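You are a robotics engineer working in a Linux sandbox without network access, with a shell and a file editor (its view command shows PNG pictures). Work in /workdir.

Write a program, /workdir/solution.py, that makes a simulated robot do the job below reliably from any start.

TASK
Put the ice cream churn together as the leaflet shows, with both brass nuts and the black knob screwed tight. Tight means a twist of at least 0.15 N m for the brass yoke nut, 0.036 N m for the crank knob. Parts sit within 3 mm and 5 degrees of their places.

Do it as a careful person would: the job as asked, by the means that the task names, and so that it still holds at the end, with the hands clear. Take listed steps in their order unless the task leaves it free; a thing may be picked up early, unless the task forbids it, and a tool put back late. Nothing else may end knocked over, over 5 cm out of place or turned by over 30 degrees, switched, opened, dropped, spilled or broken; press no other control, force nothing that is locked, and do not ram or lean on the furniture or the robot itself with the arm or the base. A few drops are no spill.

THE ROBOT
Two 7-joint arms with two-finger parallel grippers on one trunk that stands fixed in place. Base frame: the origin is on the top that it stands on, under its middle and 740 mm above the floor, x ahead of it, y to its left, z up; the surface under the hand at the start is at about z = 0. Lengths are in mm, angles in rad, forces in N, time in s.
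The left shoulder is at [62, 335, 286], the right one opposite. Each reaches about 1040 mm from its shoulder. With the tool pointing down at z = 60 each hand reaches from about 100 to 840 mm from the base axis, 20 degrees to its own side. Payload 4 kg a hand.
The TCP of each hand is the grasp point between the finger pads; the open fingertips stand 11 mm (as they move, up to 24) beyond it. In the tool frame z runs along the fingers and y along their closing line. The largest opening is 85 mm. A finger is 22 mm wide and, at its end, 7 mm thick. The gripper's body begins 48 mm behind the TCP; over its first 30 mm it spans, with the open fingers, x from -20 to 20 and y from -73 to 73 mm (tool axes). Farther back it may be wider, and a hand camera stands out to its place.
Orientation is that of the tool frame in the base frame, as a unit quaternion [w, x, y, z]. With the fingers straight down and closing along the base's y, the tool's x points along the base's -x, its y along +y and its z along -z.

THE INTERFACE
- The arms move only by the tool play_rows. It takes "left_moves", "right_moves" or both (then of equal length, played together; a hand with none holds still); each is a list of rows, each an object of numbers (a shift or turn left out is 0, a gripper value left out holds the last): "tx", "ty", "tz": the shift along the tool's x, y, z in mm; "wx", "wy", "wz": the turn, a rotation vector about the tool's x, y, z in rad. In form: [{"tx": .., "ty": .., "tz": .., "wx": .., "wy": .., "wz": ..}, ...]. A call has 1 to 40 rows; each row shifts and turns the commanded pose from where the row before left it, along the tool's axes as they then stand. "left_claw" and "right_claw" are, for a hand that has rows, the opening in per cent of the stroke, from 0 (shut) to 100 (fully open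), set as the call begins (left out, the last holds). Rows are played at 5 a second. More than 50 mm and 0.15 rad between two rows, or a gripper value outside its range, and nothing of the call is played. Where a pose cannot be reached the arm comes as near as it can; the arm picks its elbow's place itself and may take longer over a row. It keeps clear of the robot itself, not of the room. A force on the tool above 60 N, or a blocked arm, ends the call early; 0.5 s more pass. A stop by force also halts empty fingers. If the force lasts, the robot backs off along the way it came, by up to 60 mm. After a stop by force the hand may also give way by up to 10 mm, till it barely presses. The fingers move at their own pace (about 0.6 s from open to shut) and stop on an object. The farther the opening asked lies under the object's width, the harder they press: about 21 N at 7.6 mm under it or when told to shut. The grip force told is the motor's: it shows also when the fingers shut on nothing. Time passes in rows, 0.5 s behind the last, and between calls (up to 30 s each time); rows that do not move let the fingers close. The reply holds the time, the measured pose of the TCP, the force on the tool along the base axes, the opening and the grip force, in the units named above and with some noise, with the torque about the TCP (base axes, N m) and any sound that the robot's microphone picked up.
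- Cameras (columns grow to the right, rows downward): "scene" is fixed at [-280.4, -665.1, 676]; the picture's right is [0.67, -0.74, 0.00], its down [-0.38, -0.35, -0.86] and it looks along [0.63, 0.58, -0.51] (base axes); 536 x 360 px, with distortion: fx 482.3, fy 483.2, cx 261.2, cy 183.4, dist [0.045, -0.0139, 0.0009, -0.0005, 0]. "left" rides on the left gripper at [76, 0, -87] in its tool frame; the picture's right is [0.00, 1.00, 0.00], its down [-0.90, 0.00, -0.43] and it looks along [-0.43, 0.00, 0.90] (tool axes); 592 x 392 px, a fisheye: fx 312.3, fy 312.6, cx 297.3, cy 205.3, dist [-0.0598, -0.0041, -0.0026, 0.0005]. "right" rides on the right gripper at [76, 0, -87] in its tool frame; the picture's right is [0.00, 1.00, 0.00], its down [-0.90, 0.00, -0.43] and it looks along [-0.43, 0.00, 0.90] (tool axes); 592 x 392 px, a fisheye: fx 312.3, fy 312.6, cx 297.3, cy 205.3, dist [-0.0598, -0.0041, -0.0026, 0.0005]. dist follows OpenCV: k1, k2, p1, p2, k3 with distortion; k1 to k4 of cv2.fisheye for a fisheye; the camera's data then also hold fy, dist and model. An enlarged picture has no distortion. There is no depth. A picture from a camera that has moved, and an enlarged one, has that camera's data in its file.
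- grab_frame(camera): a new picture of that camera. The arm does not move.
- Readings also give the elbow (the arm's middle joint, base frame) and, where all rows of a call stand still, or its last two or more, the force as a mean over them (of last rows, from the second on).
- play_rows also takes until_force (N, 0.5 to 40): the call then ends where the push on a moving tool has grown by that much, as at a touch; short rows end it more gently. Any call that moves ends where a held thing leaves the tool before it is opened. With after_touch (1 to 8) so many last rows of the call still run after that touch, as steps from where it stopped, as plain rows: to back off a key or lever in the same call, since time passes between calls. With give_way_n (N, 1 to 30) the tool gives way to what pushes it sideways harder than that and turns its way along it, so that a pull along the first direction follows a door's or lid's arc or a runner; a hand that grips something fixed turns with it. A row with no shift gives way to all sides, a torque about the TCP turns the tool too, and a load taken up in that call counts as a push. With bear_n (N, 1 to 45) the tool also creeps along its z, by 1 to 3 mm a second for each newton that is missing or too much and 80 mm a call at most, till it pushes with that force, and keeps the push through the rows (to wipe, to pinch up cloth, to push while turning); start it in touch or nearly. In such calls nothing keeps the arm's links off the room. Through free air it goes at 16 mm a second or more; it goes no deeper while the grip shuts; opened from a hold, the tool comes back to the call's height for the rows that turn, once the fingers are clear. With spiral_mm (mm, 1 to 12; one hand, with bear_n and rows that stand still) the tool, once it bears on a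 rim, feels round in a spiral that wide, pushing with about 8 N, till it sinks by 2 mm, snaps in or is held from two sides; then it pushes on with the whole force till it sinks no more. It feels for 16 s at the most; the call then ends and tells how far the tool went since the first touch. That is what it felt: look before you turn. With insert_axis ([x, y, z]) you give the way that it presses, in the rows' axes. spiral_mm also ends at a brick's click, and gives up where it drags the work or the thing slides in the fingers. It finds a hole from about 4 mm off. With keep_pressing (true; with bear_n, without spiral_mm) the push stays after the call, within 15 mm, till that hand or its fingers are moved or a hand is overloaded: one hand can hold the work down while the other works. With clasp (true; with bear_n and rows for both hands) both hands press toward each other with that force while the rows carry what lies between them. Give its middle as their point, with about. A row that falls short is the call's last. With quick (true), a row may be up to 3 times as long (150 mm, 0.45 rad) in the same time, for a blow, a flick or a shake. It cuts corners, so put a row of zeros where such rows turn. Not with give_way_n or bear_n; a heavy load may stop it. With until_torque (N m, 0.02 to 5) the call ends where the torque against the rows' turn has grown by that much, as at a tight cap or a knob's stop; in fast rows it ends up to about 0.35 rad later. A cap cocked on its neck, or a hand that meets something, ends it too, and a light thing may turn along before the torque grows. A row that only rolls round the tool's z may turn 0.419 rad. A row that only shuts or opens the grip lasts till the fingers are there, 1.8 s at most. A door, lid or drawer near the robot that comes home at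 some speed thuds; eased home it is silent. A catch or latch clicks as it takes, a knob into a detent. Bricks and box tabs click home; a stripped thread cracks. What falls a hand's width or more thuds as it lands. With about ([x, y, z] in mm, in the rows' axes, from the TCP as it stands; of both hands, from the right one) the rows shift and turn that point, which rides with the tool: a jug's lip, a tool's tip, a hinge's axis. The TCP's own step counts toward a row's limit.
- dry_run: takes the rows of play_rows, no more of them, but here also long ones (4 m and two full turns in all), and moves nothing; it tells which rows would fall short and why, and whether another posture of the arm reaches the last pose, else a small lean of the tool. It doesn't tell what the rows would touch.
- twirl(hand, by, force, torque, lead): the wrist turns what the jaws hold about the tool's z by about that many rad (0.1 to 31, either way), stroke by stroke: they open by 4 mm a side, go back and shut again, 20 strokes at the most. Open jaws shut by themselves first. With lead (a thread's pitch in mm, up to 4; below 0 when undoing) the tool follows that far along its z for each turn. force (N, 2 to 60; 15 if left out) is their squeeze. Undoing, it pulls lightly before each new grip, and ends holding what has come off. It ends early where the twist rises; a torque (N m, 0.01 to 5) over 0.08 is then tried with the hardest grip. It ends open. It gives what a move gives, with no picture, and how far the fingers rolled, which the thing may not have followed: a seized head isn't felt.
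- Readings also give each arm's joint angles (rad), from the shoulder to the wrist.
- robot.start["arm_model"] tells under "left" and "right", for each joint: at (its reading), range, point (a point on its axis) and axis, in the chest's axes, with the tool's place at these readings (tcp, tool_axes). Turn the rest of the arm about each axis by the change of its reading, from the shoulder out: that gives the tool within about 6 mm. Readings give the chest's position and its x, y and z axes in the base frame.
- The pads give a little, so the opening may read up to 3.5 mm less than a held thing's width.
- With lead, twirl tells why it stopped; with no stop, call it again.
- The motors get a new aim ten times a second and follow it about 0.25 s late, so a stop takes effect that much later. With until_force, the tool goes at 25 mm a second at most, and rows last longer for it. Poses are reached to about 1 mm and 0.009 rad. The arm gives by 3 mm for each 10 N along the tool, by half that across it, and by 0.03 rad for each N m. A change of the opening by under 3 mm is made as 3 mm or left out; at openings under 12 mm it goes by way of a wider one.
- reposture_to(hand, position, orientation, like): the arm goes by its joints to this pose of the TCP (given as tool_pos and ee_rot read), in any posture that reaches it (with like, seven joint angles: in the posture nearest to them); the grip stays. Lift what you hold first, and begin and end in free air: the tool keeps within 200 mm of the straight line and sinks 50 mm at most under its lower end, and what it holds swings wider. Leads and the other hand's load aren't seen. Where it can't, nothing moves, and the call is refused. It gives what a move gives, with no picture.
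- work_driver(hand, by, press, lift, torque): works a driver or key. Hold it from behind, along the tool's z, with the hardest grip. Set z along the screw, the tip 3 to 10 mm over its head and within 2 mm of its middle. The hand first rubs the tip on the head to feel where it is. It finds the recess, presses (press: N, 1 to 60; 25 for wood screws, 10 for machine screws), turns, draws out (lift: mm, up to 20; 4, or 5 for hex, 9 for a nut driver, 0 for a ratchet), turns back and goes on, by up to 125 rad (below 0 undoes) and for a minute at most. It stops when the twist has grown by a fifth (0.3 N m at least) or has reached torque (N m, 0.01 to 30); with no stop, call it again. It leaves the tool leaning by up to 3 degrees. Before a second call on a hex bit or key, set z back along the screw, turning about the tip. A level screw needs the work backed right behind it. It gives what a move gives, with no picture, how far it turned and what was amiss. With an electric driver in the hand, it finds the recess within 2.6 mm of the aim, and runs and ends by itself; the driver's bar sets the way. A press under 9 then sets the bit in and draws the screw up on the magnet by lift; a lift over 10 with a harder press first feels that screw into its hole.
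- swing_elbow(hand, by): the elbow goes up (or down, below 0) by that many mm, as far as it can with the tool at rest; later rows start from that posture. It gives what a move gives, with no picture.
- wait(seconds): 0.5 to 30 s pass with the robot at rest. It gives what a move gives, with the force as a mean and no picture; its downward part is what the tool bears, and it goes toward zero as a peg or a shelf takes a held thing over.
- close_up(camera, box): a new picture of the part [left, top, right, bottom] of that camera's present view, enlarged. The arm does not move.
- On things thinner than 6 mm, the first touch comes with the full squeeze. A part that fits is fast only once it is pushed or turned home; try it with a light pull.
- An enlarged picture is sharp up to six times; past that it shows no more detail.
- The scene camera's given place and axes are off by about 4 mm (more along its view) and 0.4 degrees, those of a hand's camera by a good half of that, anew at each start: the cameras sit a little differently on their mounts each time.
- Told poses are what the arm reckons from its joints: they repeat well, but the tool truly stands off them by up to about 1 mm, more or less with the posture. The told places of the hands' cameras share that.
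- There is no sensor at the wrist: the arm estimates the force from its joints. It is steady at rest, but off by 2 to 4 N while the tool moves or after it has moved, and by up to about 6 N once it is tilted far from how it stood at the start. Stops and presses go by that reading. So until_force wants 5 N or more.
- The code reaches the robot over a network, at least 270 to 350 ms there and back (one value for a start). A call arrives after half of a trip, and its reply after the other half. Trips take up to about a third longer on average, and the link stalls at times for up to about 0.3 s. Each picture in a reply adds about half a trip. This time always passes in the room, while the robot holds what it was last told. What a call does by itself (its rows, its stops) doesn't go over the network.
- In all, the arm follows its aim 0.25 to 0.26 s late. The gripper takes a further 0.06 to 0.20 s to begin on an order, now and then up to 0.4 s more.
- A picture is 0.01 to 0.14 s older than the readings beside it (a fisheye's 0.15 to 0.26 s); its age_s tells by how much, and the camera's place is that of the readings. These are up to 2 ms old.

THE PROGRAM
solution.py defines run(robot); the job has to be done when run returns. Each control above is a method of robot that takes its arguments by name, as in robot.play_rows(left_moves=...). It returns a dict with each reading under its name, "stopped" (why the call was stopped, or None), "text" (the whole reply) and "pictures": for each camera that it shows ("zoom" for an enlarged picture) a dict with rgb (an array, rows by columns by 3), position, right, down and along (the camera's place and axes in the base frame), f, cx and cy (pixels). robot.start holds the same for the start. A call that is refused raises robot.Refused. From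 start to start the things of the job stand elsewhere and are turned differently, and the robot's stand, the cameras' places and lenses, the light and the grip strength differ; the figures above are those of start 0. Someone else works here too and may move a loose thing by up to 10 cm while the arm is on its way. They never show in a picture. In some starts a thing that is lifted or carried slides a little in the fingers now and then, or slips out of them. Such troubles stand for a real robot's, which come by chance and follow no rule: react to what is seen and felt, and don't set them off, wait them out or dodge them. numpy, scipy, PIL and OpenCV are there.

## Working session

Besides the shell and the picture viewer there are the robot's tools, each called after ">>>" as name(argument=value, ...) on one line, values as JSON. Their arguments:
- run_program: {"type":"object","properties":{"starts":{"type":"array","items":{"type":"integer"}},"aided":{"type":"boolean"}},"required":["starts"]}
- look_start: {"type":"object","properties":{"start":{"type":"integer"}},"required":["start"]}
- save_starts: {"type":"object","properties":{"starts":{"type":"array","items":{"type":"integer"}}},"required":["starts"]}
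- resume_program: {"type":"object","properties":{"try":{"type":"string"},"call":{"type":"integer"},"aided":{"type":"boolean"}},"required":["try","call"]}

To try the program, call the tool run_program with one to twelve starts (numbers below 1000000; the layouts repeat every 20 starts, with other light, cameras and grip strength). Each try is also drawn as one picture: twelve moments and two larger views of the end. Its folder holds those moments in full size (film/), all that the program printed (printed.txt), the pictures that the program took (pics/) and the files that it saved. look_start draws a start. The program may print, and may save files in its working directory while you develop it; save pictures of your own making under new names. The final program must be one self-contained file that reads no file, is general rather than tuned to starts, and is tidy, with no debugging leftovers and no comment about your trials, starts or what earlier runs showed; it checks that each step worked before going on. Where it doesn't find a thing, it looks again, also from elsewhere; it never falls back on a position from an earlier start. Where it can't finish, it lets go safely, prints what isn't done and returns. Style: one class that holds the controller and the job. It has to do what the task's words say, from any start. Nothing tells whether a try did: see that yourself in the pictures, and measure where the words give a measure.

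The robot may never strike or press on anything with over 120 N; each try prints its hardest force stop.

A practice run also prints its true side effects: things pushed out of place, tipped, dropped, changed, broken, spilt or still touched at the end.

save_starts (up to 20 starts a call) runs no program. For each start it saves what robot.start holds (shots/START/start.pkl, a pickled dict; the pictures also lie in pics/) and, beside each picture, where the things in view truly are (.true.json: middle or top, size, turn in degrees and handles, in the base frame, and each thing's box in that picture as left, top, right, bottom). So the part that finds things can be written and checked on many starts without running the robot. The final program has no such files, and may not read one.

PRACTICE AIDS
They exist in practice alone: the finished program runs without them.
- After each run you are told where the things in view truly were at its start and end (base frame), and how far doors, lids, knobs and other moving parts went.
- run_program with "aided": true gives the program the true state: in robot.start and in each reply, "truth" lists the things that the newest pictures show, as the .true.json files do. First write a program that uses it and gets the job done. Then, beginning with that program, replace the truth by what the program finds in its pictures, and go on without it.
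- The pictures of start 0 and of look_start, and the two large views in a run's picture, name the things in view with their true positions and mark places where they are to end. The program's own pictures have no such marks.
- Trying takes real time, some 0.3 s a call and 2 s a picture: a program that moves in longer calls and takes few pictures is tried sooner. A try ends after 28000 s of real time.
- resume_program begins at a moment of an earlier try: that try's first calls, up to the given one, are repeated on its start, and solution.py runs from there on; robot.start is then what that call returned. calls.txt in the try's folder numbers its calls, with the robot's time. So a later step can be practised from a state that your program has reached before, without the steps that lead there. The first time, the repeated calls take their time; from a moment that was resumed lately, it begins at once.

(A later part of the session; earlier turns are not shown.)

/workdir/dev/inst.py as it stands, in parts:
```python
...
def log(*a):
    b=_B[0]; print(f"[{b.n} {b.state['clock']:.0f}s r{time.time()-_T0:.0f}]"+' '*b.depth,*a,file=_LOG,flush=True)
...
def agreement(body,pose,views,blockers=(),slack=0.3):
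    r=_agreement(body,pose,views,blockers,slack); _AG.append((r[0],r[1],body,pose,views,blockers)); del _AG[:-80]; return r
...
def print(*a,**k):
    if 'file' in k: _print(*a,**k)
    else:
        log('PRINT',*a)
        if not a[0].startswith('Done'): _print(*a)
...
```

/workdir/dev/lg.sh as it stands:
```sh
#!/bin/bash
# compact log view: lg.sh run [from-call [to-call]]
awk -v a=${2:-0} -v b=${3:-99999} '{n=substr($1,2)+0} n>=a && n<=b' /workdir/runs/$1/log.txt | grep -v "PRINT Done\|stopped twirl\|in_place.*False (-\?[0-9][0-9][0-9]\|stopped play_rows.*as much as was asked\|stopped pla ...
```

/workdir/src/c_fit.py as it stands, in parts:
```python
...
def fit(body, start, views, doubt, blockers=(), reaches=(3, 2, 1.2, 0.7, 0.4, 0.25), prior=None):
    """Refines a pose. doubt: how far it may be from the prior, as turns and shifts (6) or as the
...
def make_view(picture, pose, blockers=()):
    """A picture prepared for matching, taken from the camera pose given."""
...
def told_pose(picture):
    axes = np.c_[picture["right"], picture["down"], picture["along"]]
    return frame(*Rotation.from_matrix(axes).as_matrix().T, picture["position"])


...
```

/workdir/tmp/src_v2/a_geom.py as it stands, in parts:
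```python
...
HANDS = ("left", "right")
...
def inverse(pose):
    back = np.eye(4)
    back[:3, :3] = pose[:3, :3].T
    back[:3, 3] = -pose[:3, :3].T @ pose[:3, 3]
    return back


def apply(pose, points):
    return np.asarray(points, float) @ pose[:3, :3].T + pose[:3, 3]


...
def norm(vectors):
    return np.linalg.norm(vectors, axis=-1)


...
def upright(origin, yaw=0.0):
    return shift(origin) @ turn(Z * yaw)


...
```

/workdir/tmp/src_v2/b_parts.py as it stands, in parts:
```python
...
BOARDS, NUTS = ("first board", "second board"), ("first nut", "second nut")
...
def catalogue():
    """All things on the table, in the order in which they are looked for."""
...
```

```bash
cd /workdir; W=260 dev/lg.sh 035_start9 | grep -n "twirl\|reach\|STEP\|spin_down\|follow_pail\|TRUTH\|!!" | sed -n 1,200p | awk 'NR>22' | cut -c1-330 | head -90
```

```text
130:[561 916s]  spin_down first nut
131:[565 925s]   dry right (row 12: joint 6, 7 at its end; short by 1.0 mm and 0.576 rad; another posture of the arm reaches the last pose)
132:[569 937s]   reach right (359.5,26.2,183.7 l180.0 h-120) [ 0.3  0.7 -0.9  1.6  0.6  1.1  2.8]
136:[634 1132s]  reach right (359.3,26.6,158.3 l180.0 h-9) [ 0.4  0.6 -0.7  1.7  0.5  1.  -1.4]
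137:[635 1144s]  twirl fingers rolled: 0.035 | strokes: 2 | stopped: the twist at the wrist rose to the torque asked for
138:[637 1157s]  twirl fingers rolled: 0.035 | strokes: 2 | stopped: the twist at the wrist rose to the torque asked for
142:[659 1182s] STEP 7 tighten ('second nut',)
149:[685 1237s]  reach left (280.1,257.3,69.5 l165.0 h-26) pitch -15 direct True open 43 w 27.2 [-0.   0.5 -0.5  2.3  0.4  0.7 -0.3]
152:[695 1254s]  reach left (202.2,96.7,190.7 l165.0 h-22) [ 0.2  0.4 -0.8  2.   0.1  1.1 -0.7]
160:[728 1298s]  spin_down second nut
161:[732 1307s]   dry right (row 11: the arm would meet the robot's body; short by 0.0 mm and 0.157 rad; another posture of the arm reaches the last pose)
162:[736 1320s]   reach right (199.1,98.5,184.1 l180.0 h-120) [ 0.6  0.7 -1.   1.7  0.6  1.2  2.4]
168:[801 1516s]  spin_down second nut
169:[805 1525s]   dry right (row 12: the arm would meet the robot's body; short by 0.0 mm and 0.227 rad; another posture of the arm reaches the last pose)
170:[809 1538s]   reach right (199.1,99.1,177.6 l180.0 h-90) [ 0.6  0.7 -1.1  1.7  0.7  1.2  2.8]
178:[854 1655s]  reach right (199.1,98.9,159.2 l180.0 h-9) [-1.2 -0.8 -2.   1.7 -0.8  1.2 -0.7]
179:[855 1684s]  TRUTH moved ice cream pail [279.0, 62.0, 72.0] -> [278.0, 71.0, 72.0] tilt 0
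180:[855 1684s]  TRUTH moved cream can [280.0, 63.0, 68.0] -> [278.0, 71.0, 68.0] tilt 0
181:[855 1684s]  TRUTH moved ice cream dasher [279.0, 62.0, 101.0] -> [278.0, 71.0, 101.0] tilt 0
182:[855 1684s]  TRUTH moved can cover [280.0, 62.0, 128.0] -> [278.0, 72.0, 128.0] tilt 0
183:[855 1684s]  TRUTH moved churn yoke [280.0, 61.0, 142.0] -> [278.0, 70.0, 142.0] tilt 0
184:[855 1684s]  twirl fingers rolled: 0.0 | strokes: 0 | stopped: the grip shut on nothing
185:[857 1689s]  twirl fingers rolled: 0.0 | strokes: 0 | stopped: the jaws are shut, and hold nothing
186:[859 1693s]  twirl fingers rolled: 0.0 | strokes: 0 | stopped: the jaws are shut, and hold nothing
187:[861 1696s]  twirl fingers rolled: 0.0 | strokes: 0 | stopped: the jaws are shut, and hold nothing
188:[863 1699s]  twirl fingers rolled: 0.0 | strokes: 0 | stopped: the jaws are shut, and hold nothing
189:[865 1703s]  twirl fingers rolled: 0.0 | strokes: 0 | stopped: the jaws are shut, and hold nothing
190:[867 1706s]  twirl fingers rolled: 0.0 | strokes: 0 | stopped: the jaws are shut, and hold nothing
191:[869 1709s]  TRUTH moved ice cream pail [278.0, 72.0, 72.0] -> [272.0, 77.0, 72.0] tilt 0
192:[869 1709s]  TRUTH moved cream can [278.0, 72.0, 68.0] -> [272.0, 77.0, 68.0] tilt 0
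193:[869 1709s]  TRUTH moved ice cream dasher [278.0, 72.0, 101.0] -> [272.0, 77.0, 101.0] tilt 0
194:[869 1709s]  TRUTH moved can cover [278.0, 73.0, 128.0] -> [272.0, 77.0, 128.0] tilt 0
195:[869 1709s]  TRUTH moved churn yoke [278.0, 71.0, 142.0] -> [272.0, 76.0, 142.0] tilt 0
196:[870 1710s]  spin_down second nut
197:[871 1710s]   dry right (row 10: the arm would meet the robot's body; short by 0.0 mm and 0.227 rad; another posture of the arm reaches the last pose)
198:[872 1710s]   dry right (row 13: joint 3, 7 at its end; short by 1.0 mm and 0.192 rad; another posture of the arm reaches the last pose)
201:[879 1732s]   reach right (199.1,98.9,177.5 l180.0 h-90) [ 0.5  0.9 -1.4  1.7  0.9  1.4  2.6]
205:[904 1775s]   follow_pail False (279.7,62.6,0.0 l0.0 h156) -> (279.7,62.6,0.0 l0.0 h156) 0.19 err[  7.7 -14.4  -0. ] t0 y134.0 3 t1.5
208:[970 1862s]    follow_pail False (279.7,62.6,0.0 l0.0 h156) -> (279.7,62.6,0.0 l0.0 h156) 0.23 err[  7.7 -14.4  -0. ] t0 y134.0 3 t1.4
214:[988 1898s]  spin_down second nut
215:[992 1907s]   dry right (row 11: the arm would meet the robot's body; short by 0.0 mm and 0.227 rad; another posture of the arm reaches the last pose)
216:[996 1920s]   reach right (210.3,140.5,177.7 l180.0 h-120) [ 0.8  0.7 -0.9  1.5  0.6  1.2  2.5]
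222:[1033 2009s]  spin_down second nut
223:[1037 2018s]   dry right (row 11: the arm would meet the robot's body; short by 0.0 mm and 0.227 rad; another posture of the arm reaches the last pose)
224:[1041 2030s]   reach right (210.4,140.7,177.6 l180.0 h-120) [ 0.7  0.8 -1.1  1.5  0.7  1.3  2.3]
230:[1085 2139s]  reach right (210.5,140.7,159.3 l180.0 h-31) [-1.3 -0.8 -2.   1.5 -0.8  1.3 -1.1]
231:[1086 2174s]  TRUTH moved ice cream pail [272.0, 77.0, 72.0] -> [274.0, 85.0, 72.0] tilt 0
232:[1086 2174s]  TRUTH moved cream can [272.0, 77.0, 68.0] -> [274.0, 84.0, 68.0] tilt 0
233:[1086 2174s]  TRUTH moved ice cream dasher [272.0, 77.0, 101.0] -> [274.0, 85.0, 101.0] tilt 0
234:[1086 2174s]  TRUTH moved can cover [272.0, 77.0, 128.0] -> [274.0, 85.0, 128.0] tilt 0
235:[1086 2174s]  TRUTH moved churn yoke [272.0, 76.0, 142.0] -> [274.0, 84.0, 142.0] tilt 0
236:[1086 2174s]  twirl fingers rolled: 0.0 | strokes: 0 | stopped: the grip shut on nothing
237:[1088 2179s]  twirl fingers rolled: 0.0 | strokes: 0 | stopped: the jaws are shut, and hold nothing
238:[1090 2182s]  twirl fingers rolled: 0.0 | strokes: 0 | stopped: the jaws are shut, and hold nothing
239:[1092 2186s]  twirl fingers rolled: 0.0 | strokes: 0 | stopped: the jaws are shut, and hold nothing
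240:[1094 2189s]  twirl fingers rolled: 0.0 | strokes: 0 | stopped: the jaws are shut, and hold nothing
241:[1096 2193s]  twirl fingers rolled: 0.0 | strokes: 0 | stopped: the jaws are shut, and hold nothing
242:[1098 2196s]  twirl fingers rolled: 0.0 | strokes: 0 | stopped: the jaws are shut, and hold nothing
243:[1101 2200s]  spin_down second nut
244:[1102 2200s]   dry right (row 9: the arm would meet the robot's body; short by 0.0 mm and 0.244 rad; another posture of the arm reaches the last pose)
245:[1107 2214s]   reach right (210.5,140.7,177.6 l180.0 h-120) [-1.8 -0.6 -3.   1.5 -0.1  1.1  3.1]
250:[1136 2273s]   follow_pail True (272.0,77.5,0.0 l0.0 h134) -> (270.4,88.5,0.0 l0.0 h119) 0.76 err[0.4 0.5 0. ] t0 y119.0 3 t1.5
253:[1143 2293s]  reach right (227.6,165.8,158.9 l180.0 h-46) [ 0.8  0.8 -0.9  1.4  0.6  1.2 -2.5]
254:[1144 2306s]  twirl fingers rolled: 0.035 | strokes: 2 | stopped: the twist at the wrist rose to the torque asked for
255:[1146 2318s]  twirl fingers rolled: 0.035 | strokes: 2 | stopped: the twist at the wrist rose to the torque asked for
259:[1171 2354s] STEP 8 tighten ('first nut',)
264:[1189 2384s]  spin_down first nut
265:[1193 2395s]   reach left (312.2,11.7,177.7 l180.0 h30) [ 0.4  0.5 -0.6  1.8  0.3  1.  -1.7]
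269:[1230 2471s]  spin_down first nut
270:[1234 2483s]   reach left (312.3,11.8,177.6 l180.0 h30) [ 1.7  0.7  1.3  1.9 -0.7  1.2 -0.7]
275:[1275 2568s]  reach left (312.2,11.8,159.0 l180.0 h-46) [ 1.6  0.6  1.   1.9 -0.6  1.   0.5]
276:[1276 2580s]  twirl fingers rolled: 0.192 | strokes: 2 | stopped: the twist at the wrist rose to the torque asked for
277:[1278 2593s]  twirl fingers rolled: 0.017 | strokes: 2 | stopped: the twist at the wrist rose to the torque asked for
281:[1300 2624s] STEP 9 mount ('crank',)
285:[1324 2661s]  reach left (378.3,-77.1,69.7 l178.5 h-173) pitch 0 direct True open 40 w 23.6 [ 1.1  0.8  0.3  1.6 -0.3  0.9  2.3]
288:[1334 2677s]  reach left (270.6,89.6,228.4 l180.0 h-110) [ 1.4  0.1  0.6  2.  -0.1  1.   1.2]
295:[1367 2724s] STEP 10 tighten ('knob',)
299:[1392 2764s]  reach left (164.1,-211.0,77.7 l180.0 h-66) pitch 0 direct True open 42 w 25.6 [ 1.7  0.8  0.6  1.4 -0.5  1.   0.1]
302:[1402 2780s]  reach left (269.8,89.0,236.7 l180.0 h-68) [ 1.5  0.1  0.8  2.  -0.1  1.   0.5]
310:[1438 2835s]  reach left (321.6,177.6,199.5 l105.0 h-120) [-0.2  0.8  0.   1.9 -0.8  1.6  2.9]
311:[1443 2846s]  reach right (270.2,88.5,211.2 l180.0 h30) [ 0.6  0.6 -0.7  1.6  0.4  1.2 -0.9]
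312:[1444 2910s]  TRUTH moved ice cream crank [261.0, 61.0, 180.0] -> [241.0, 93.0, 180.0] tilt 4
313:[1444 2910s]  twirl fingers rolled: 15.359 | strokes: 6
314:[1445 2982s]  TRUTH moved ice cream crank [241.0, 93.0, 180.0] -> [269.0, 114.0, 180.0] tilt 1
315:[1445 2982s]  twirl fingers rolled: 15.708 | strokes: 6
316:[1446 3043s]  TRUTH moved ice cream crank [269.0, 114.0, 180.0] -> [273.0, 115.0, 180.0] tilt 0
317:[1446 3043s]  twirl fingers rolled: 12.566 | strokes: 5
318:[1447 3068s]  twirl fingers rolled: 1.239 | strokes: 3 | stopped: the twist at the wrist rose to the torque asked for
319:[1448 3079s]  twirl fingers rolled: 0.035 | strokes: 2 | stopped: the twist at the wrist rose to the torque asked for
325:[1475 3126s] STEP 11 set_crank ()
```

```bash
cd /workdir; W=200 dev/lg.sh 035_start18 | tail -75
```

```text
[1117 2202s]  measure -> second nut (292.3,146.0,133.3 l0.0 h-11) 0.65 err[-0.7 -0.   3.8] t0 y-40.0
[1117 2202s] in_place -> second nut True (88.1,1.1,133.3 l0.0 h-85)
[1117 2202s] PRINT Setback: the second nut is not down on its seat.
[1117 2202s] locate second nut
[1120 2214s]  reposture right [-1.9  0.3 -1.5  1.5  0.3  1.6 -0.1] like [-0.8  0.  -0.   1.5 -0.   1.5  0.2]
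[1121 2219s]  reposture -> True [-0.9  0.1 -0.1  1.5  0.   1.6  0.2]
[1136 2242s]  wound left [-1.6 -0.1 -2.1  2.  -0.1  1.1  1.1]
[1139 2243s]  measure -> second nut (292.8,146.1,129.8 l0.0 h-12) 0.56 err[-0.2  0.1  0.3] t0 y-40.0
[1139 2243s] in_place -> second nut True (88.1,0.6,129.8 l0.0 h-88)
[1139 2243s] tighten_nut second nut
[1142 2251s]  reposture left [-1.9  0.3 -1.5  1.5  0.3  1.6 -0.1] like [-0.8  0.   0.   1.5  0.   1.5  0.2]
[1143 2256s]  reposture -> True [-0.8  0.  -0.1  1.5  0.   1.6  0.2]
[1147 2268s]  reach right (292.8,146.1,157.8 l180.0 h90) [ 0.6  0.9 -0.9  1.4  0.7  1.2 -0.1]
[1148 2279s]  twirl fingers rolled: 0.0 | strokes: 2 | stopped: the twist at the wrist rose to the torque asked for
[1150 2292s]  twirl fingers rolled: 0.0 | strokes: 2 | stopped: the twist at the wrist rose to the torque asked for
[1153 2295s] locate second nut
[1172 2315s]  follow_pail True (270.7,60.9,0.0 l0.0 h75) -> (269.9,61.1,0.0 l0.0 h74) 0.69 err[-0.1  0.1  0. ] t0 y75.0 3 t1.4
[1172 2315s]  measure -> second nut (292.6,146.1,133.5 l0.0 h-13) 0.66 err[-0.4  0.1  4. ] t0 y-44.0
[1172 2315s] in_place -> second nut True (87.9,1.1,133.5 l0.0 h-87)
[1172 2315s] PRINT Setback: the second nut is not down on its seat.
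[1172 2315s] clear_hands
[1175 2327s]  reposture right [-1.9  0.3 -1.6  1.5  0.4  1.6 -0.2] like [-0.8  0.  -0.   1.5 -0.   1.5  0.2]
[1176 2332s]  reposture -> True [-0.8  0.  -0.1  1.5  0.   1.6  0.2]
[1176 2332s] locate second nut
[1191 2355s]  wound left [-1.6 -0.1 -2.1  2.  -0.1  1.1  1.1]
[1194 2356s]  measure -> second nut (293.0,146.4,130.1 l0.0 h-14) 0.56 err[0.  0.4 0.6] t0 y-44.0
[1194 2356s] in_place -> second nut True (88.1,0.6,130.1 l0.0 h-89)
[1194 2356s] tighten_nut second nut
[1197 2364s]  reposture left [-1.9  0.3 -1.5  1.5  0.3  1.6 -0.1] like [-0.8  0.   0.   1.5  0.   1.5  0.2]
[1198 2369s]  reposture -> True [-0.8  0.  -0.   1.6  0.   1.5  0.2]
[1202 2379s]  reach right (293.0,146.4,158.1 l180.0 h90) [ 0.7  0.8 -0.9  1.4  0.6  1.2 -0. ]
[1203 2390s]  twirl fingers rolled: 0.0 | strokes: 2 | stopped: the twist at the wrist rose to the torque asked for
[1205 2403s]  twirl fingers rolled: 0.017 | strokes: 2 | stopped: the twist at the wrist rose to the torque asked for
[1208 2407s] locate second nut
[1227 2426s]  measure -> second nut (292.8,146.2,133.5 l0.0 h-13) 0.66 err[-0.2  0.2  4. ] t0 y-44.0
[1227 2426s] in_place -> second nut True (88.1,1.1,133.5 l0.0 h-87)
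[1227 2426s] PRINT Setback: the second nut is not down on its seat.
[1227 2426s] locate second nut
[1230 2439s]  reposture right [-1.9  0.3 -1.5  1.5  0.3  1.6 -0.1] like [-0.8  0.  -0.   1.5 -0.   1.5  0.2]
[1231 2444s]  reposture -> True [-0.8  0.  -0.1  1.5  0.   1.6  0.2]
[1246 2466s]  wound left [-1.6 -0.1 -2.1  2.  -0.1  1.1  1.1]
[1249 2467s]  measure -> second nut (292.9,146.5,130.2 l0.0 h-15) 0.57 err[-0.1  0.5  0.7] t0 y-44.0
[1249 2467s] in_place -> second nut True (88.2,0.7,130.2 l0.0 h-90)
[1249 2467s] tighten_nut second nut
[1252 2475s]  reposture left [-1.9  0.3 -1.5  1.5  0.3  1.6 -0.1] like [-0.8  0.   0.   1.5  0.   1.5  0.2]
[1253 2480s]  reposture -> True [-0.9  0.1 -0.2  1.5  0.   1.6  0.2]
[1257 2492s]  reach right (292.9,146.5,158.2 l180.0 h90) [ 0.6  0.8 -0.9  1.4  0.7  1.2 -0. ]
[1258 2503s]  twirl fingers rolled: 0.017 | strokes: 2 | stopped: the twist at the wrist rose to the torque asked for
[1260 2516s]  twirl fingers rolled: 0.017 | strokes: 2 | stopped: the twist at the wrist rose to the torque asked for
[1263 2520s] locate second nut
[1282 2539s]  measure -> second nut (293.1,146.4,133.0 l0.0 h-14) 0.67 err[0.1 0.4 3.5] t0 y-45.0
[1282 2539s] in_place -> second nut True (88.1,1.0,133.0 l0.0 h-88)
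[1282 2539s] PRINT Setback: the second nut is not down on its seat.
[1282 2539s] clear_hands
[1285 2551s]  reposture right [-1.9  0.3 -1.5  1.5  0.3  1.6 -0.1] like [-0.8  0.  -0.   1.5 -0.   1.5  0.2]
[1286 2556s]  reposture -> True [-0.8  0.  -0.1  1.5  0.   1.5  0.2]
[1286 2556s] locate second nut
[1301 2579s]  wound left [-1.6 -0.1 -2.1  2.  -0.1  1.1  1.1]
[1304 2580s]  measure -> second nut (293.1,146.8,130.4 l0.0 h-15) 0.58 err[0.1 0.8 0.9] t0 y-45.0
[1304 2580s] in_place -> second nut True (88.2,0.8,130.4 l0.0 h-89)
[1304 2580s] tighten_nut second nut
[1307 2588s]  reposture left [-1.9  0.3 -1.5  1.5  0.3  1.6 -0.1] like [-0.8  0.   0.   1.5  0.   1.5  0.2]
[1308 2593s]  reposture -> True [-0.8  0.  -0.1  1.5  0.   1.6  0.2]
[1312 2603s]  reach right (293.1,146.8,158.4 l180.0 h90) [ 0.7  0.8 -0.8  1.4  0.6  1.2 -0. ]
[1313 2615s]  twirl fingers rolled: 0.017 | strokes: 2 | stopped: the twist at the wrist rose to the torque asked for
[1315 2628s]  twirl fingers rolled: 0.017 | strokes: 2 | stopped: the twist at the wrist rose to the torque asked for
[1318 2631s] locate second nut
[1337 2651s]  measure -> second nut (293.3,146.5,133.1 l0.0 h-15) 0.65 err[ 0.3 -0.5  3.6] t0 y-45.0
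[1337 2651s] in_place -> second nut True (88.0,1.0,133.1 l0.0 h-89)
[1337 2651s] PRINT Setback: the second nut is not down on its seat.
[1337 2651s] STEP 8 clear_hands ()
[1337 2651s] clear_hands
[1340 2664s]  reposture right [-1.9  0.3 -1.5  1.5  0.3  1.6 -0.1] like [-0.8  0.  -0.   1.5 -0.   1.5  0.2]
[1341 2668s]  reposture -> True [-0.9  0.  -0.1  1.5  0.   1.6  0.2]
[1341 2668s] PRINT Not done: screw on the second nut; screw on the first nut; mount the crank; screw on the knob; set the crank across the yoke.
```

```bash
cd /workdir; ls runs/035_start18 | head -30; ls runs/035_start18/pics | sed -n '1,12p;200,215p'; cat runs/035_start18/pics/$(ls runs/035_start18/pics | grep zoom.json | tail -1); sed -n '1150,1175p' runs/035_start18/calls.txt | cut -c1-200; ls dev; df -h /workdir | tail -1
```

```text
calls.txt
ck_0113step_166.80_1863.8.pkl
ck_0144insert_247.50_1062.2.pkl
ck_0163locate_280.60_618.1.pkl
ck_0182step_308.50_721.9.pkl
ck_0225locate_379.70_819.4.pkl
ck_0267locate_457.50_870.0.pkl
ck_0297insert_502.70_816.6.pkl
ck_0316locate_535.10_660.6.pkl
ck_0335step_562.70_722.3.pkl
ck_0362insert_610.50_916.5.pkl
ck_0381locate_639.90_652.0.pkl
ck_0400step_667.90_721.7.pkl
ck_0431insert_724.10_1415.8.pkl
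ck_0450locate_753.90_1776.7.pkl
ck_0469step_772.70_1861.4.pkl
ck_0496insert_820.40_1566.3.pkl
ck_0515locate_847.60_1672.7.pkl
ck_0600locate_1076.10_546.6.pkl
ck_0641locate_1164.60_544.0.pkl
ck_0682locate_1253.00_545.3.pkl
ck_0711locate_1318.40_548.7.pkl
ck_0730locate_1346.00_611.9.pkl
ck_0766locate_1435.10_545.9.pkl
ck_0803locate_1514.20_545.6.pkl
ck_0840locate_1593.60_546.1.pkl
ck_0869locate_1657.20_547.5.pkl
ck_0920locate_1766.10_546.4.pkl
ck_0939step_1789.50_610.6.pkl
ck_0968insert_1834.80_776.8.pkl
000_left.json
000_left.png
000_right.json
000_right.png
000_scene.json
000_scene.png
015_zoom.json
015_zoom.png
020_zoom.json
020_zoom.png
026_zoom.json
026_zoom.png
1407_zoom.png
1408_zoom.json
1408_zoom.png
147_zoom.json
147_zoom.png
148_zoom.json
148_zoom.png
154_zoom.json
154_zoom.png
155_zoom.json
155_zoom.png
160_zoom.json
160_zoom.png
162_zoom.json
162_zoom.png
168_zoom.json
{"position": [171.7, -23.6, 345.3], "right": [0.0017, 1.0, -0.0006], "down": [0.9019, -0.0013, 0.432], "along": [0.432, -0.0012, -0.9019], "f": 548.9, "cx": 301.9, "cy": 374.7, "age_s": 0.242}1150 2292.0 s twirl
1151 2293.0 s play_rows
1152 2294.1 s play_rows
1153 2295.3 s play_rows
1154 2295.6 s dry_run
1155 2297.1 s play_rows
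1156 2298.6 s play_rows
1157 2299.6 s play_rows
1158 2300.9 s wait
1159 2301.2 s close_up
1160 2301.7 s close_up
1161 2302.2 s dry_run
1162 2305.4 s play_rows
1163 2306.5 s play_rows
1164 2307.8 s wait
1165 2308.1 s close_up
1166 2308.6 s close_up
1167 2309.1 s dry_run
1168 2312.3 s play_rows
1169 2313.4 s play_rows
1170 2314.7 s wait
1171 2315.0 s close_up
1172 2315.4 s close_up
1173 2317.8 s dry_run
1174 2326.2 s play_rows
1175 2327.3 s play_rows
D.json
build.sh
bundle.py
core0.py
core1.py
det1.py
det2.py
det3.py
dims.py
e1.py
e10.py
e11.py
e12.py
e13.py
e14.py
e15.py
e2.py
e3.py
e4.py
e5.py
e6.py
e7.py
e8.py
e9.py
env.py
fit1.py
grid.py
inst.py
k0.py
lg.sh
lib0.py
mont.py
ov.py
plan1.py
prof1.py
sub.py
t_post.py
vis.py
/dev/vda        252G  8.3G   73G  11% /
```

```bash
cd /workdir; cat dev/env.py | head -40; cat > dev/anch.py <<'EOF'
import sys,glob,json,pickle,re,os
src=''.join(open(f).read() for f in sorted(glob.glob('/workdir/src/*.py')))
exec(src)
from PIL import Image
np.set_printoptions(precision=2,suppress=True,linewidth=200)
def load(run):
    d='/workdir/runs/'+run
    calls=[l.split() for l in open(d+'/calls.txt')]
    cu=[int(c[0]) for c in calls if c[-1]=='close_up']
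    pics=sorted(glob.glob(d+'/pics/*_zoom.json'),key=lambda p:int(os.path.basename(p).split('_')[0]))
    assert len(cu)==len(pics),(len(cu),len(pics))
    return d,dict(zip(cu,pics))
def view(path):
    p=json.load(open(path)); p['rgb']=np.array(Image.open(path[:-5]+'.png').convert('RGB'))
    v=make_view(p,told_pose(p)); v.told=told_pose(p); return v
cat=catalogue()
def study(run,names=('nut','knob')):
    d,pics=load(run)
    cks=sorted((int(os.path.basename(f)[3:7]),f) for f in glob.glob(d+'/ck_*.pkl'))
    for l in open(d+'/log.txt'):
        m=re.match(r'\[(\d+) .*measure -> (.*?) \(([-\d.]+),([-\d.]+),([-\d.]+) l.*?h(-?\d+)\) ([\d.]+) err\[(.*?)\]',l)
        if not m or not any(n in m[2] for n in names) or float(m[5])<100: continue
        n=int(m[1]); name=m[2]; z=float(m[5]); err=np.array(m[8].split(),float)
        ck=[f for k,f in cks if k<=n]
        if not ck: continue
        c=pickle.load(open(ck[-1],'rb'))
        ids=[k for k in sorted(pics) if k<=n][-6:]
        if ids[1]!=ids[0]+1 or ids[0]<n-40: continue
        vs=[view(pics[k]) for k in ids]
        nxt=[f for k,f in cks if k>=n]
        c2=pickle.load(open(nxt[0],'rb')) if nxt else c
        yield n,name,np.array([float(m[3]),float(m[4]),z]),float(m[6]),err,c,c2,vs,ids
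EOF
cat > tmp/a1.py <<'EOF'
exec(open('/workdir/dev/anch.py').read())
run=sys.argv[1]
for n,name,p,h,err,c,c2,vs,ids in study(run):
    things=c2['things']; pail=things['pail']['pose']
    others=lambda *s:[(cat[k].body,t['pose'],0.5) for k,t in things.items() if t['pose'] is not None and k not in (*BOARDS,*s) and k in (*c2['mounted'],'pail')]
    out=[]
    # hand unknown: take the one that reproduces the logged result
    best=None
    for hand in HANDS:
        for v in vs: v.pose=v.told@c['cameras'][hand].offset
        q=fit(cat[name].body,upright(p),vs[::2],(0.002,0.002,0.1,3,3,3),others(name))
        e=norm(q[:3,3]-p)
        if best is None or e<best[0]: best=(e,hand,q)
    hand=best[1]
    for v in vs: v.pose=v.told@c['cameras'][hand].offset
    cor=[]
    for near,far in zip(vs[::2],vs[1::2]):
        seen=fit(cat['pail'].body,pail,[far],(0.01,0.01,0.01,2,2,2),others('pail'))
        cor.append(apply(seen@inverse(pail),p)-p)
        near.pose=pail@inverse(seen)@near.pose
    q=fit(cat[name].body,upright(p),vs[::2],(0.002,0.002,0.1,3,3,3),others(name))
    print(run,n,name,hand,'repro %.1f'%best[0],'err',err,'-> anchored',err+q[:3,3]-p,'%.2f %.2f'%(agreement(cat[name].body,q,vs[::2],others(name))[0],0), *cor if len(sys.argv)>2 else ())
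EOF
python3 tmp/a1.py 035_start18 v 2>&1 | cut -c1-220
```

```text
import pickle,glob,sys,time,json,os
exec(compile(''.join(open(_f).read() for _f in sorted(glob.glob('/workdir/src/*.py'))),'/workdir/tmp/all.py','exec'))
open('/workdir/tmp/all.py','w').write(''.join(open(_f).read() for _f in sorted(glob.glob('/workdir/src/*.py'))))
exec(open('/workdir/dev/vis.py').read())
np.set_printoptions(precision=2,suppress=True,linewidth=170)
035_start18 534 first nut right repro 0.1 err [-0.3 -1.1  2.1] -> anchored [ 0.05 -1.26 -0.24] 0.63 0.00 [-0.42  0.02  1.65] [0.3  0.16 1.31] [-0.25  0.37  1.63]
035_start18 619 first nut left repro 0.0 err [ 0.  -0.3  2.7] -> anchored [ 0.18 -0.51  0.56] 0.61 0.00 [-0.61 -0.14  1.05] [0.93 0.27 0.45] [-0.05  0.59  0.54]
035_start18 660 first nut left repro 0.0 err [-0.1 -0.3  2. ] -> anchored [ 0.21 -0.44  0.76] 0.64 0.00 [-1.13 -0.33  0.87] [0.49 0.31 0.36] [-0.26  0.26  0.65]
035_start18 701 first nut left repro 0.0 err [-0.3 -0.2  2.4] -> anchored [-0.15 -0.32  0.52] 0.61 0.00 [-0.82 -0.5   1.05] [0.65 0.16 0.53] [-0.09  0.38  0.75]
035_start18 730 first nut left repro 0.0 err [ 0.5 -0.6  2.5] -> anchored [ 0.61 -0.77  0.74] 0.63 0.00 [-0.43 -0.07  1.  ] [0.97 0.51 0.54] [0.04 0.53 0.48]
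035_start18 748 first nut left repro 0.0 err [ 0.7 -0.4  2.4] -> anchored [ 0.85 -0.5   0.63] 0.60 0.00 [-0.77 -0.27  1.07] [0.86 0.24 0.49] [-0.07  0.34  0.69]
035_start18 785 first nut left repro 0.0 err [ 0.3 -0.3  2.9] -> anchored [ 0.46 -0.52  0.57] 0.61 0.00 [-0.62 -0.25  0.95] [0.81 0.26 0.38] [0.01 0.58 0.76]
035_start18 822 first nut left repro 0.1 err [ 0.2 -0.3  2.4] -> anchored [ 0.26 -0.36  0.65] 0.63 0.00 [-0.59 -0.53  1.14] [0.68 0.28 0.29] [0.02 0.35 0.6 ]
035_start18 859 first nut left repro 0.0 err [ 0.3 -0.3  2.3] -> anchored [ 0.36 -0.54  0.41] 0.60 0.00 [-0.97 -0.3   1.11] [0.76 0.17 0.4 ] [-0.02  0.56  0.55]
035_start18 888 first nut left repro 0.0 err [-0.2 -0.6  2.7] -> anchored [1.09 0.43 0.8 ] 0.65 0.00 [-1.55 -1.45  0.9 ] [-0.38 -0.92  0.44] [-1.16 -0.61  0.31]
035_start18 910 first nut left repro 0.0 err [0.6 0.3 0.4] -> anchored [1.09 0.37 0.5 ] 0.60 0.00 [-0.45  0.   -0.1 ] [ 0.01 -0.06 -1.19] [-0.38  0.27 -0.75]
035_start18 939 first nut left repro 0.1 err [0.5 0.3 0.4] -> anchored [1.03 0.44 0.66] 0.63 0.00 [-0.58 -0.27 -0.93] [ 0.05 -0.25 -1.21] [-0.23 -0.01 -0.33]
035_start18 1006 second nut left repro 0.1 err [0.7 0.8 0.1] -> anchored [1.36 1.18 0.19] 0.58 0.00 [-0.35 -0.72  0.11] [-0.52 -0.15 -1.22] [-0.34  0.08 -0.88]
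035_start18 1084 second nut left repro 0.1 err [-0.4  0.2  0.7] -> anchored [0.   0.35 1.27] 0.59 0.00 [-0.31  0.07 -0.35] [-0.48 -0.35 -0.49] [-0.31  0.49 -1.48]
035_start18 1117 second nut right repro 0.0 err [-0.7 -0.   3.8] -> anchored [-0.18  0.04  1.01] 0.61 0.00 [-0.56 -0.4   1.98] [-0.67 -0.04  2.04] [-0.29  0.27  2.31]
035_start18 1139 second nut left repro 0.1 err [-0.2  0.1  0.3] -> anchored [0.17 0.35 1.17] 0.60 0.00 [-0.28  0.01 -0.59] [-0.47 -0.45 -0.62] [-0.32  0.63 -1.69]
035_start18 1172 second nut right repro 0.0 err [-0.4  0.1  4. ] -> anchored [0.82 0.26 0.75] 0.66 0.00 [-1.28 -0.55  2.24] [-0.6  -0.17  1.98] [-1.06  0.21  2.3 ]
035_start18 1194 second nut left repro 0.1 err [0.  0.4 0.6] -> anchored [0.38 0.45 1.08] 0.60 0.00 [-0.28  0.02 -0.39] [-0.42 -0.41 -0.66] [-0.27  0.71 -1.61]
035_start18 1227 second nut right repro 0.0 err [-0.2  0.2  4. ] -> anchored [0.34 0.29 1.03] 0.60 0.00 [-0.46 -0.4   2.28] [-0.63 -0.01  1.88] [-0.33  0.34  2.28]
035_start18 1249 second nut left repro 0.0 err [-0.1  0.5  0.7] -> anchored [0.28 0.49 1.1 ] 0.60 0.00 [-0.25  0.07 -0.37] [-0.54 -0.49 -0.72] [-0.14  0.66 -1.4 ]
035_start18 1282 second nut right repro 0.0 err [0.1 0.4 3.5] -> anchored [1.08 0.58 0.81] 0.66 0.00 [-0.94 -0.4   1.93] [-0.74 -0.32  1.93] [-0.86  0.14  2.09]
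035_start18 1304 second nut left repro 0.1 err [0.1 0.8 0.9] -> anchored [0.63 0.79 1.17] 0.59 0.00 [-0.4   0.02 -0.28] [-0.39 -0.41 -0.52] [-0.24  0.68 -1.58]
035_start18 1337 second nut right repro 0.0 err [ 0.3 -0.5  3.6] -> anchored [ 0.92 -0.47  1.16] 0.62 0.00 [-0.57 -0.48  2.01] [-0.69  0.11  1.84] [-0.31  0.17  2.15]
```

```bash
cd /workdir; for r in 035_start9 035_start14 035_start15; do python3 tmp/a1.py $r 2>&1 | cut -c1-140 > tmp/a1_$r.txt; done & for r in 035_start16 035_start19 030_start1; do python3 tmp/a1.py $r 2>&1 | cut -c1-140 > tmp/a1_$r.txt; done; wait; cat tmp/a1_0*.txt | sed 's/repro //; s/ 0.00$//'
```

```text
030_start1 462 first nut left 0.0 err [-0.4  0.2  0.5] -> anchored [-0.32  0.01 -0.32] 0.63
030_start1 540 first nut left 0.0 err [-0.3 -0.1  0.4] -> anchored [-0.19  0.04  0.81] 0.66
030_start1 609 second nut right 0.0 err [-0.4  0.  -0.1] -> anchored [-0.51  0.03 -0.2 ] 0.69
030_start1 687 second nut right 0.1 err [-0.6  0.3  0.6] -> anchored [-0.82  0.2   0.91] 0.69
030_start1 705 first nut right 0.1 err [-0.3 -0.1  1.1] -> anchored [-0.35 -0.09  0.73] 0.66
030_start1 734 first nut right 0.1 err [-0.5 -0.2  1. ] -> anchored [-0.6  -0.14  0.64] 0.66
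030_start1 907 knob left 0.1 err [ 0.2 -0.2  0.4] -> anchored [ 0.44 -0.36  0.31] 0.81
030_start1 948 knob left 0.1 err [-0.4 -0.7 -0.1] -> anchored [-0.09 -0.72  0.3 ] 0.81
035_start14 461 first nut left 0.1 err [1.  0.4 0.4] -> anchored [0.99 0.25 0.04] 0.66
035_start14 586 first nut left 0.1 err [ 1.2 -0.4  1.6] -> anchored [ 1.03 -0.41  0.86] 0.67
035_start14 624 first nut left 0.1 err [ 0.3 -0.2  0.8] -> anchored [ 0.18 -0.45  0.95] 0.66
035_start14 690 second nut left 0.1 err [1.3 0.3 0.4] -> anchored [1.35 0.01 0.05] 0.66
035_start14 764 second nut right 0.1 err [ 0.3 -0.3  0.9] -> anchored [ 0.41 -0.48  1.08] 0.66
035_start14 793 second nut right 0.1 err [0.6 0.6 1. ] -> anchored [0.68 0.29 0.89] 0.67
035_start14 816 first nut left 0.0 err [0.3 0.1 1.2] -> anchored [ 0.08 -0.03  1.04] 0.66
035_start14 857 first nut left 0.1 err [0.6 0.2 1.2] -> anchored [0.46 0.02 1.02] 0.67
035_start14 991 knob left 0.1 err [ 1.3 -0.   0.3] -> anchored [ 1.52 -0.04  0.12] 0.81
035_start14 1033 knob left 0.0 err [ 1.  -0.1  0.5] -> anchored [ 1.12 -0.3   0.03] 0.81
035_start15 457 first nut right 0.1 err [0.1 1.6 0.7] -> anchored [-0.06  1.82 -0.26] 0.64
035_start15 546 first nut left 0.0 err [0.3 0.7 1. ] -> anchored [0.21 0.74 0.79] 0.67
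035_start15 575 first nut left 0.0 err [1.  0.8 1.1] -> anchored [0.91 0.8  0.76] 0.67
035_start15 643 second nut left 0.1 err [0.3 0.7 0.4] -> anchored [0.27 0.57 0.07] 0.64
035_start15 712 second nut left 0.1 err [0.4 0.1 1.3] -> anchored [0.36 0.04 0.87] 0.67
035_start15 741 second nut left 0.1 err [0.4 0.3 1.1] -> anchored [0.44 0.22 0.8 ] 0.68
035_start15 759 first nut left 0.0 err [-0.   0.2  1.5] -> anchored [-0.14  0.1   0.77] 0.66
035_start15 788 first nut left 0.1 err [0.1 0.4 1. ] -> anchored [0.01 0.36 0.73] 0.67
035_start15 922 knob right 0.1 err [-0.2  1.4  0.3] -> anchored [-0.05  1.44  0.26] 0.80
035_start15 961 knob right 0.0 err [0.2 1.4 0.1] -> anchored [0.35 1.4  0.23] 0.82
035_start16 454 first nut left 0.0 err [-0.6  0.  -0.2] -> anchored [-0.8  -0.12 -0.14] 0.63
035_start16 535 first nut left 0.1 err [-0.4 -0.2  1.2] -> anchored [-0.54 -0.35  0.65] 0.64
035_start16 564 first nut left 0.1 err [-0.5 -0.4  0.4] -> anchored [-0.72 -0.47  0.72] 0.63
035_start16 633 second nut right 0.1 err [ 0.1 -0.5  0.4] -> anchored [ 0.04 -0.54 -0.01] 0.66
035_start16 706 second nut left 0.1 err [-0.6 -0.3  1.1] -> anchored [-0.52 -0.49  1.05] 0.64
035_start16 739 second nut right 0.0 err [-0.8 -0.6  1.6] -> anchored [-0.78 -0.69  1.  ] 0.67
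035_start16 757 first nut right 0.0 err [-0.7 -0.9  1.3] -> anchored [-0.83 -1.08  0.73] 0.65
035_start16 786 first nut right 0.1 err [ 0.1 -0.9  1.3] -> anchored [-0.04 -1.07  0.69] 0.66
035_start16 1059 knob right 0.1 err [ 0.1 -0.9  0.6] -> anchored [ 0.15 -0.93  0.1 ] 0.83
035_start16 1100 knob right 0.0 err [ 0.2 -0.7  0.3] -> anchored [ 0.24 -0.68 -0.07] 0.82
035_start19 450 first nut right 0.1 err [ 0.5 -0.3  0.6] -> anchored [ 0.66 -0.45 -0.54] 0.65
035_start19 519 first nut right 0.0 err [ 1.  -0.2  1.6] -> anchored [ 1.05 -0.33  0.55] 0.68
035_start19 548 first nut right 0.0 err [ 1.1 -0.4  1.5] -> anchored [ 1.16 -0.55  0.52] 0.68
035_start19 617 second nut left 0.1 err [-0.4 -0.9 -0.1] -> anchored [ 0.   -1.01 -0.32] 0.64
035_start19 694 second nut left 0.1 err [-0.5 -1.1  0.8] -> anchored [-0.08 -1.54  0.82] 0.65
035_start19 727 second nut right 0.1 err [ 0.9 -0.9  2. ] -> anchored [ 1.2  -1.01  1.04] 0.62
035_start19 745 first nut right 0.1 err [ 1.2 -0.4  1.2] -> anchored [ 1.03 -0.45  0.51] 0.67
035_start19 774 first nut right 0.0 err [ 0.5 -0.6  1.4] -> anchored [ 0.23 -0.71  0.53] 0.66
035_start19 904 knob right 0.1 err [ 0.2 -0.7  1.2] -> anchored [ 0.29 -0.82 -0.07] 0.80
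035_start19 944 knob right 0.0 err [0.8 0.  1.3] -> anchored [ 0.89  0.03 -0.12] 0.80
035_start9 561 first nut left 0.0 err [0.5 0.2 0.8] -> anchored [ 0.68  0.08 -0.  ] 0.64
035_start9 630 first nut right 0.1 err [-0.7 -0.4  0.8] -> anchored [-0.82 -0.46  0.84] 0.66
035_start9 659 first nut right 0.1 err [-0.8  0.3  0.7] -> anchored [-0.93  0.32  0.92] 0.67
035_start9 728 second nut left 0.0 err [0.1 0.5 1.2] -> anchored [ 0.23  0.57 -0.11] 0.66
035_start9 801 second nut left 0.0 err [0.1 0.1 1.8] -> anchored [0.36 0.12 0.8 ] 0.66
035_start9 846 second nut left 0.0 err [ 0.1 -0.1  1.7] -> anchored [ 0.23 -0.25  0.93] 0.66
035_start9 988 second nut left 0.0 err [0.3 0.5 1.8] -> anchored [0.38 0.68 0.78] 0.67
035_start9 1033 second nut left 0.1 err [0.4 0.7 1.7] -> anchored [0.44 0.77 0.85] 0.66
035_start9 1078 second nut left 0.0 err [0.5 0.7 1.8] -> anchored [0.45 0.77 0.88] 0.66
035_start9 1136 second nut left 0.1 err [0.6 0.8 1.4] -> anchored [0.66 0.68 1.25] 0.65
035_start9 1171 second nut left 0.0 err [0.5 0.1 1.5] -> anchored [0.73 0.04 0.82] 0.63
035_start9 1189 first nut left 0.1 err [0.2 0.7 1.8] -> anchored [0.44 0.54 0.81] 0.67
035_start9 1230 first nut left 0.0 err [0.3 0.8 1.7] -> anchored [0.42 0.75 0.85] 0.66
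035_start9 1271 first nut left 0.0 err [0.2 0.8 1.5] -> anchored [0.36 0.77 0.94] 0.66
035_start9 1300 first nut left 0.1 err [0.2 0.9 1.5] -> anchored [0.41 0.73 0.89] 0.66
035_start9 1434 knob left 0.0 err [0.2 0.5 0.6] -> anchored [0.42 0.46 0.15] 0.83
035_start9 1475 knob left 0.1 err [0.2 0.2 0.6] -> anchored [0.37 0.12 0.03] 0.83
```

```bash
cd /workdir; cat > tmp/tw.py <<'EOF'
import glob,re
for f in sorted(glob.glob('/workdir/runs/0[23][0-9]_*/log.txt')):
    L=open(f).read().split('\n')
    for i,l in enumerate(L):
        m=re.match(r'\[(\d+) (\d+)s.*reach (\w+) \((.*?) l180.0 h(-?\d+)\) \[(.*)\]',l)
        if not m: continue
        nx=[x for x in L[i+1:i+8] if 'TRUTH' not in x and 'stopped twirl' not in x]
        if nx and ' twirl ' in nx[0] and float(m[4].split(',')[2])<180:
            t=int(re.match(r'\[(\d+) (\d+)s',nx[0])[2])-int(m[2])
            j=[float(x) for x in m[6].split()]
            if j[1]<0.3 or t>16 or abs(j[0])>1.9 or abs(j[2])>1.9 or float(m[4].split(',')[0])<235: print(f.split('/')[3],m[1],m[3],m[4],m[5],m[6],t,nx[0].split('rolled:')[1][:40])
EOF
python3 tmp/tw.py
```

```text
028_start17 638 right 217.9,146.2,158.5 8  0.9  0.7 -0.6  1.5  0.4  1.1 -1.5 6  0.506 | strokes: 1
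028_start3 747 left 234.5,116.6,159.3 -153 -0.1  0.5 -1.4  2.2 -2.5 -0.9 -2.1 11  0.0 | strokes: 2 | stopped: the twist a
028_start6 558 left 265.4,60.5,158.6 17 -1.7 -0.4 -2.3  2.1  2.8 -0.9  2.4 12  0.175 | strokes: 2 | stopped: the twist
028_start8 493 right 149.8,-32.4,158.7 -81  0.4  1.1 -1.8  2.1  1.   1.5  2.3 14  0.297 | strokes: 2 | stopped: the twist
028_start8 674 right 169.1,141.9,158.6 -82  0.7  1.2 -1.6  1.6  1.2  1.6  2.6 13  0.175 | strokes: 2 | stopped: the twist
028_start8 724 left 149.8,-32.5,158.3 -81  0.6  0.6 -1.1  1.9  0.7  1.  -0.6 12  0.035 | strokes: 2 | stopped: the twist
030_start1 515 left 128.6,-21.8,158.6 34  2.3  0.8  1.5  2.  -0.8  1.2 -1.  20  0.035 | strokes: 3 | stopped: the twist
030_start1 709 right 127.7,-21.1,158.6 -148  0.4  0.8 -1.5  2.1  0.9  1.2  1.3 13  0.279 | strokes: 2 | stopped: the twist
030_start10 508 right 225.7,13.7,158.9 -80  0.3  1.2 -1.8  1.9  1.2  1.7  2.6 7  0.506 | strokes: 1
030_start10 732 left 224.5,14.2,158.2 -81  0.2  0.8 -1.4  2.   0.8  1.1 -0.6 12  0.175 | strokes: 2 | stopped: the twist
030_start17 793 right 224.0,170.2,159.4 -3  0.8  0.8 -0.9  1.4  0.7  1.2 -1.8 6  0.506 | strokes: 1
030_start17 814 right 224.0,170.2,159.4 -3  1.1  0.7 -0.2  1.4  0.1  1.1 -1.4 6  0.506 | strokes: 1
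034_start12 815 right 109.9,105.7,157.7 -4  1.   0.6 -0.7  1.8  0.4  1.  -1.9 13  0.279 | strokes: 2 | stopped: the twist
035_start14 595 right 185.2,250.6,159.1 98  1.   1.  -1.   1.1  0.8  1.4 -0.1 12  0.192 | strokes: 2 | stopped: the twist
035_start14 768 right 162.3,76.7,158.4 -82  0.6  1.2 -1.7  1.8  1.2  1.6  2.5 12  0.035 | strokes: 2 | stopped: the twist
035_start14 824 right 185.3,251.1,158.7 98  1.   1.  -1.   1.1  0.8  1.4 -0.1 14  0.297 | strokes: 2 | stopped: the twist
035_start9 854 right 199.1,98.9,159.2 -9 -1.2 -0.8 -2.   1.7 -0.8  1.2 -0.7 29  0.0 | strokes: 0 | stopped: the grip sh
035_start9 1085 right 210.5,140.7,159.3 -31 -1.3 -0.8 -2.   1.5 -0.8  1.3 -1.1 35  0.0 | strokes: 0 | stopped: the grip sh
035_start9 1143 right 227.6,165.8,158.9 -46  0.8  0.8 -0.9  1.4  0.6  1.2 -2.5 13  0.035 | strokes: 2 | stopped: the twist
```

```bash
cd /workdir; cat runs/*/log.txt | grep -o "twirl fingers.*" | sed 's/rolled: [-0-9.]*//; s/strokes: [0-9]*//' | sort | uniq -c | sort -rn; cat runs/*/log.txt | grep -o "stopped [a-z_]* .*" | sed 's/[0-9.]\+/N/g' | cut -c1-120 | sort | uniq -c | sort -rn | head -20; cat runs/0[23]*/log.txt | grep -o "Setback: .*" | sort | uniq -c | sort -rn
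```

```text
    171 twirl fingers  |  | stopped: the twist at the wrist rose to the torque asked for
     88 twirl fingers  | 
     23 twirl fingers  |  | stopped: the jaws are shut, and hold nothing
      2 twirl fingers  |  | stopped: the grip shut on nothing
    468 stopped play_rows stopped in row N (left hand): the force on the tool changed by as much as was asked; the commanded pos
    382 stopped play_rows stopped in row N (right hand): the force on the tool changed by as much as was asked; the commanded po
    101 stopped twirl the twist at the wrist rose to the torque asked for {'hand': 'right', 'by': N, 'torque': N, 'lead': N}
     77 stopped twirl the twist at the wrist rose to the torque asked for {'hand': 'left', 'by': N, 'torque': N, 'lead': N}
     23 stopped twirl the jaws are shut, and hold nothing {'hand': 'right', 'by': N, 'torque': N, 'lead': N}
      6 stopped play_rows stopped in row N (left hand): the force on the tool passed its limit at N N (the readings are from aft
      5 stopped play_rows stopped in row N (right hand): the held thing left the tool; the commanded pose is now the measured on
      5 stopped play_rows stopped in row N (left hand): the held thing left the tool; the commanded pose is now the measured one
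      5 stopped play_rows stopped in row N (left hand): it sank and bears again, or is held from two sides; the commanded pose i
      5 stopped in row N (left hand): it sank and bears again, or is held from two sides; the commanded pose is now the measured
      4 stopped play_rows stopped in row N (right hand): the arm was blocked (hand on something outside); the commanded pose is 
      3 stopped play_rows stopped in row N (right hand): the arm was blocked (arm near the robot's body); the commanded pose is 
      3 stopped play_rows stopped in row N (right hand): it sank and bears again, or is held from two sides; the commanded pose 
      3 stopped in row N (right hand): it sank and bears again, or is held from two sides; the commanded pose is now the measure
      2 stopped twirl the grip shut on nothing {'hand': 'right', 'by': N, 'torque': N, 'lead': N}
     16 Setback: there is no place to put the can down.
      8 Setback: there is no place to put the crank down.
      8 Setback: the left hand finds no way aside.
      6 Setback: the second nut is not to be found.
      5 Setback: the second nut is not down on its seat.
      5 Setback: the place for the first nut is not where it was.
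      5 Setback: the hands cannot get a view of the second nut.
      5 Setback: no hand has room to turn there.
      3 Setback: the first nut is not to be found.
      3 Setback: the dasher slipped out of the fingers.
      3 Setback: the cover slipped out of the fingers.
      2 Setback: the left hand met something on its way.
      2 Setback: the left arm stopped short: out of reach.
      2 Setback: the knob did not go home.
      2 Setback: the first nut is not down on its seat.
      2 Setback: the crank slipped out of the fingers.
      1 Setback: the yoke slipped out of the fingers.
      1 Setback: the yoke is no longer where it was.
      1 Setback: the second nut slipped out of the fingers.
      1 Setback: the right hand met something on its way.
      1 Setback: the right arm stopped short: out of reach.
      1 Setback: the fingertips missed the second nut.
      1 Setback: the fingertips missed the first nut.
```

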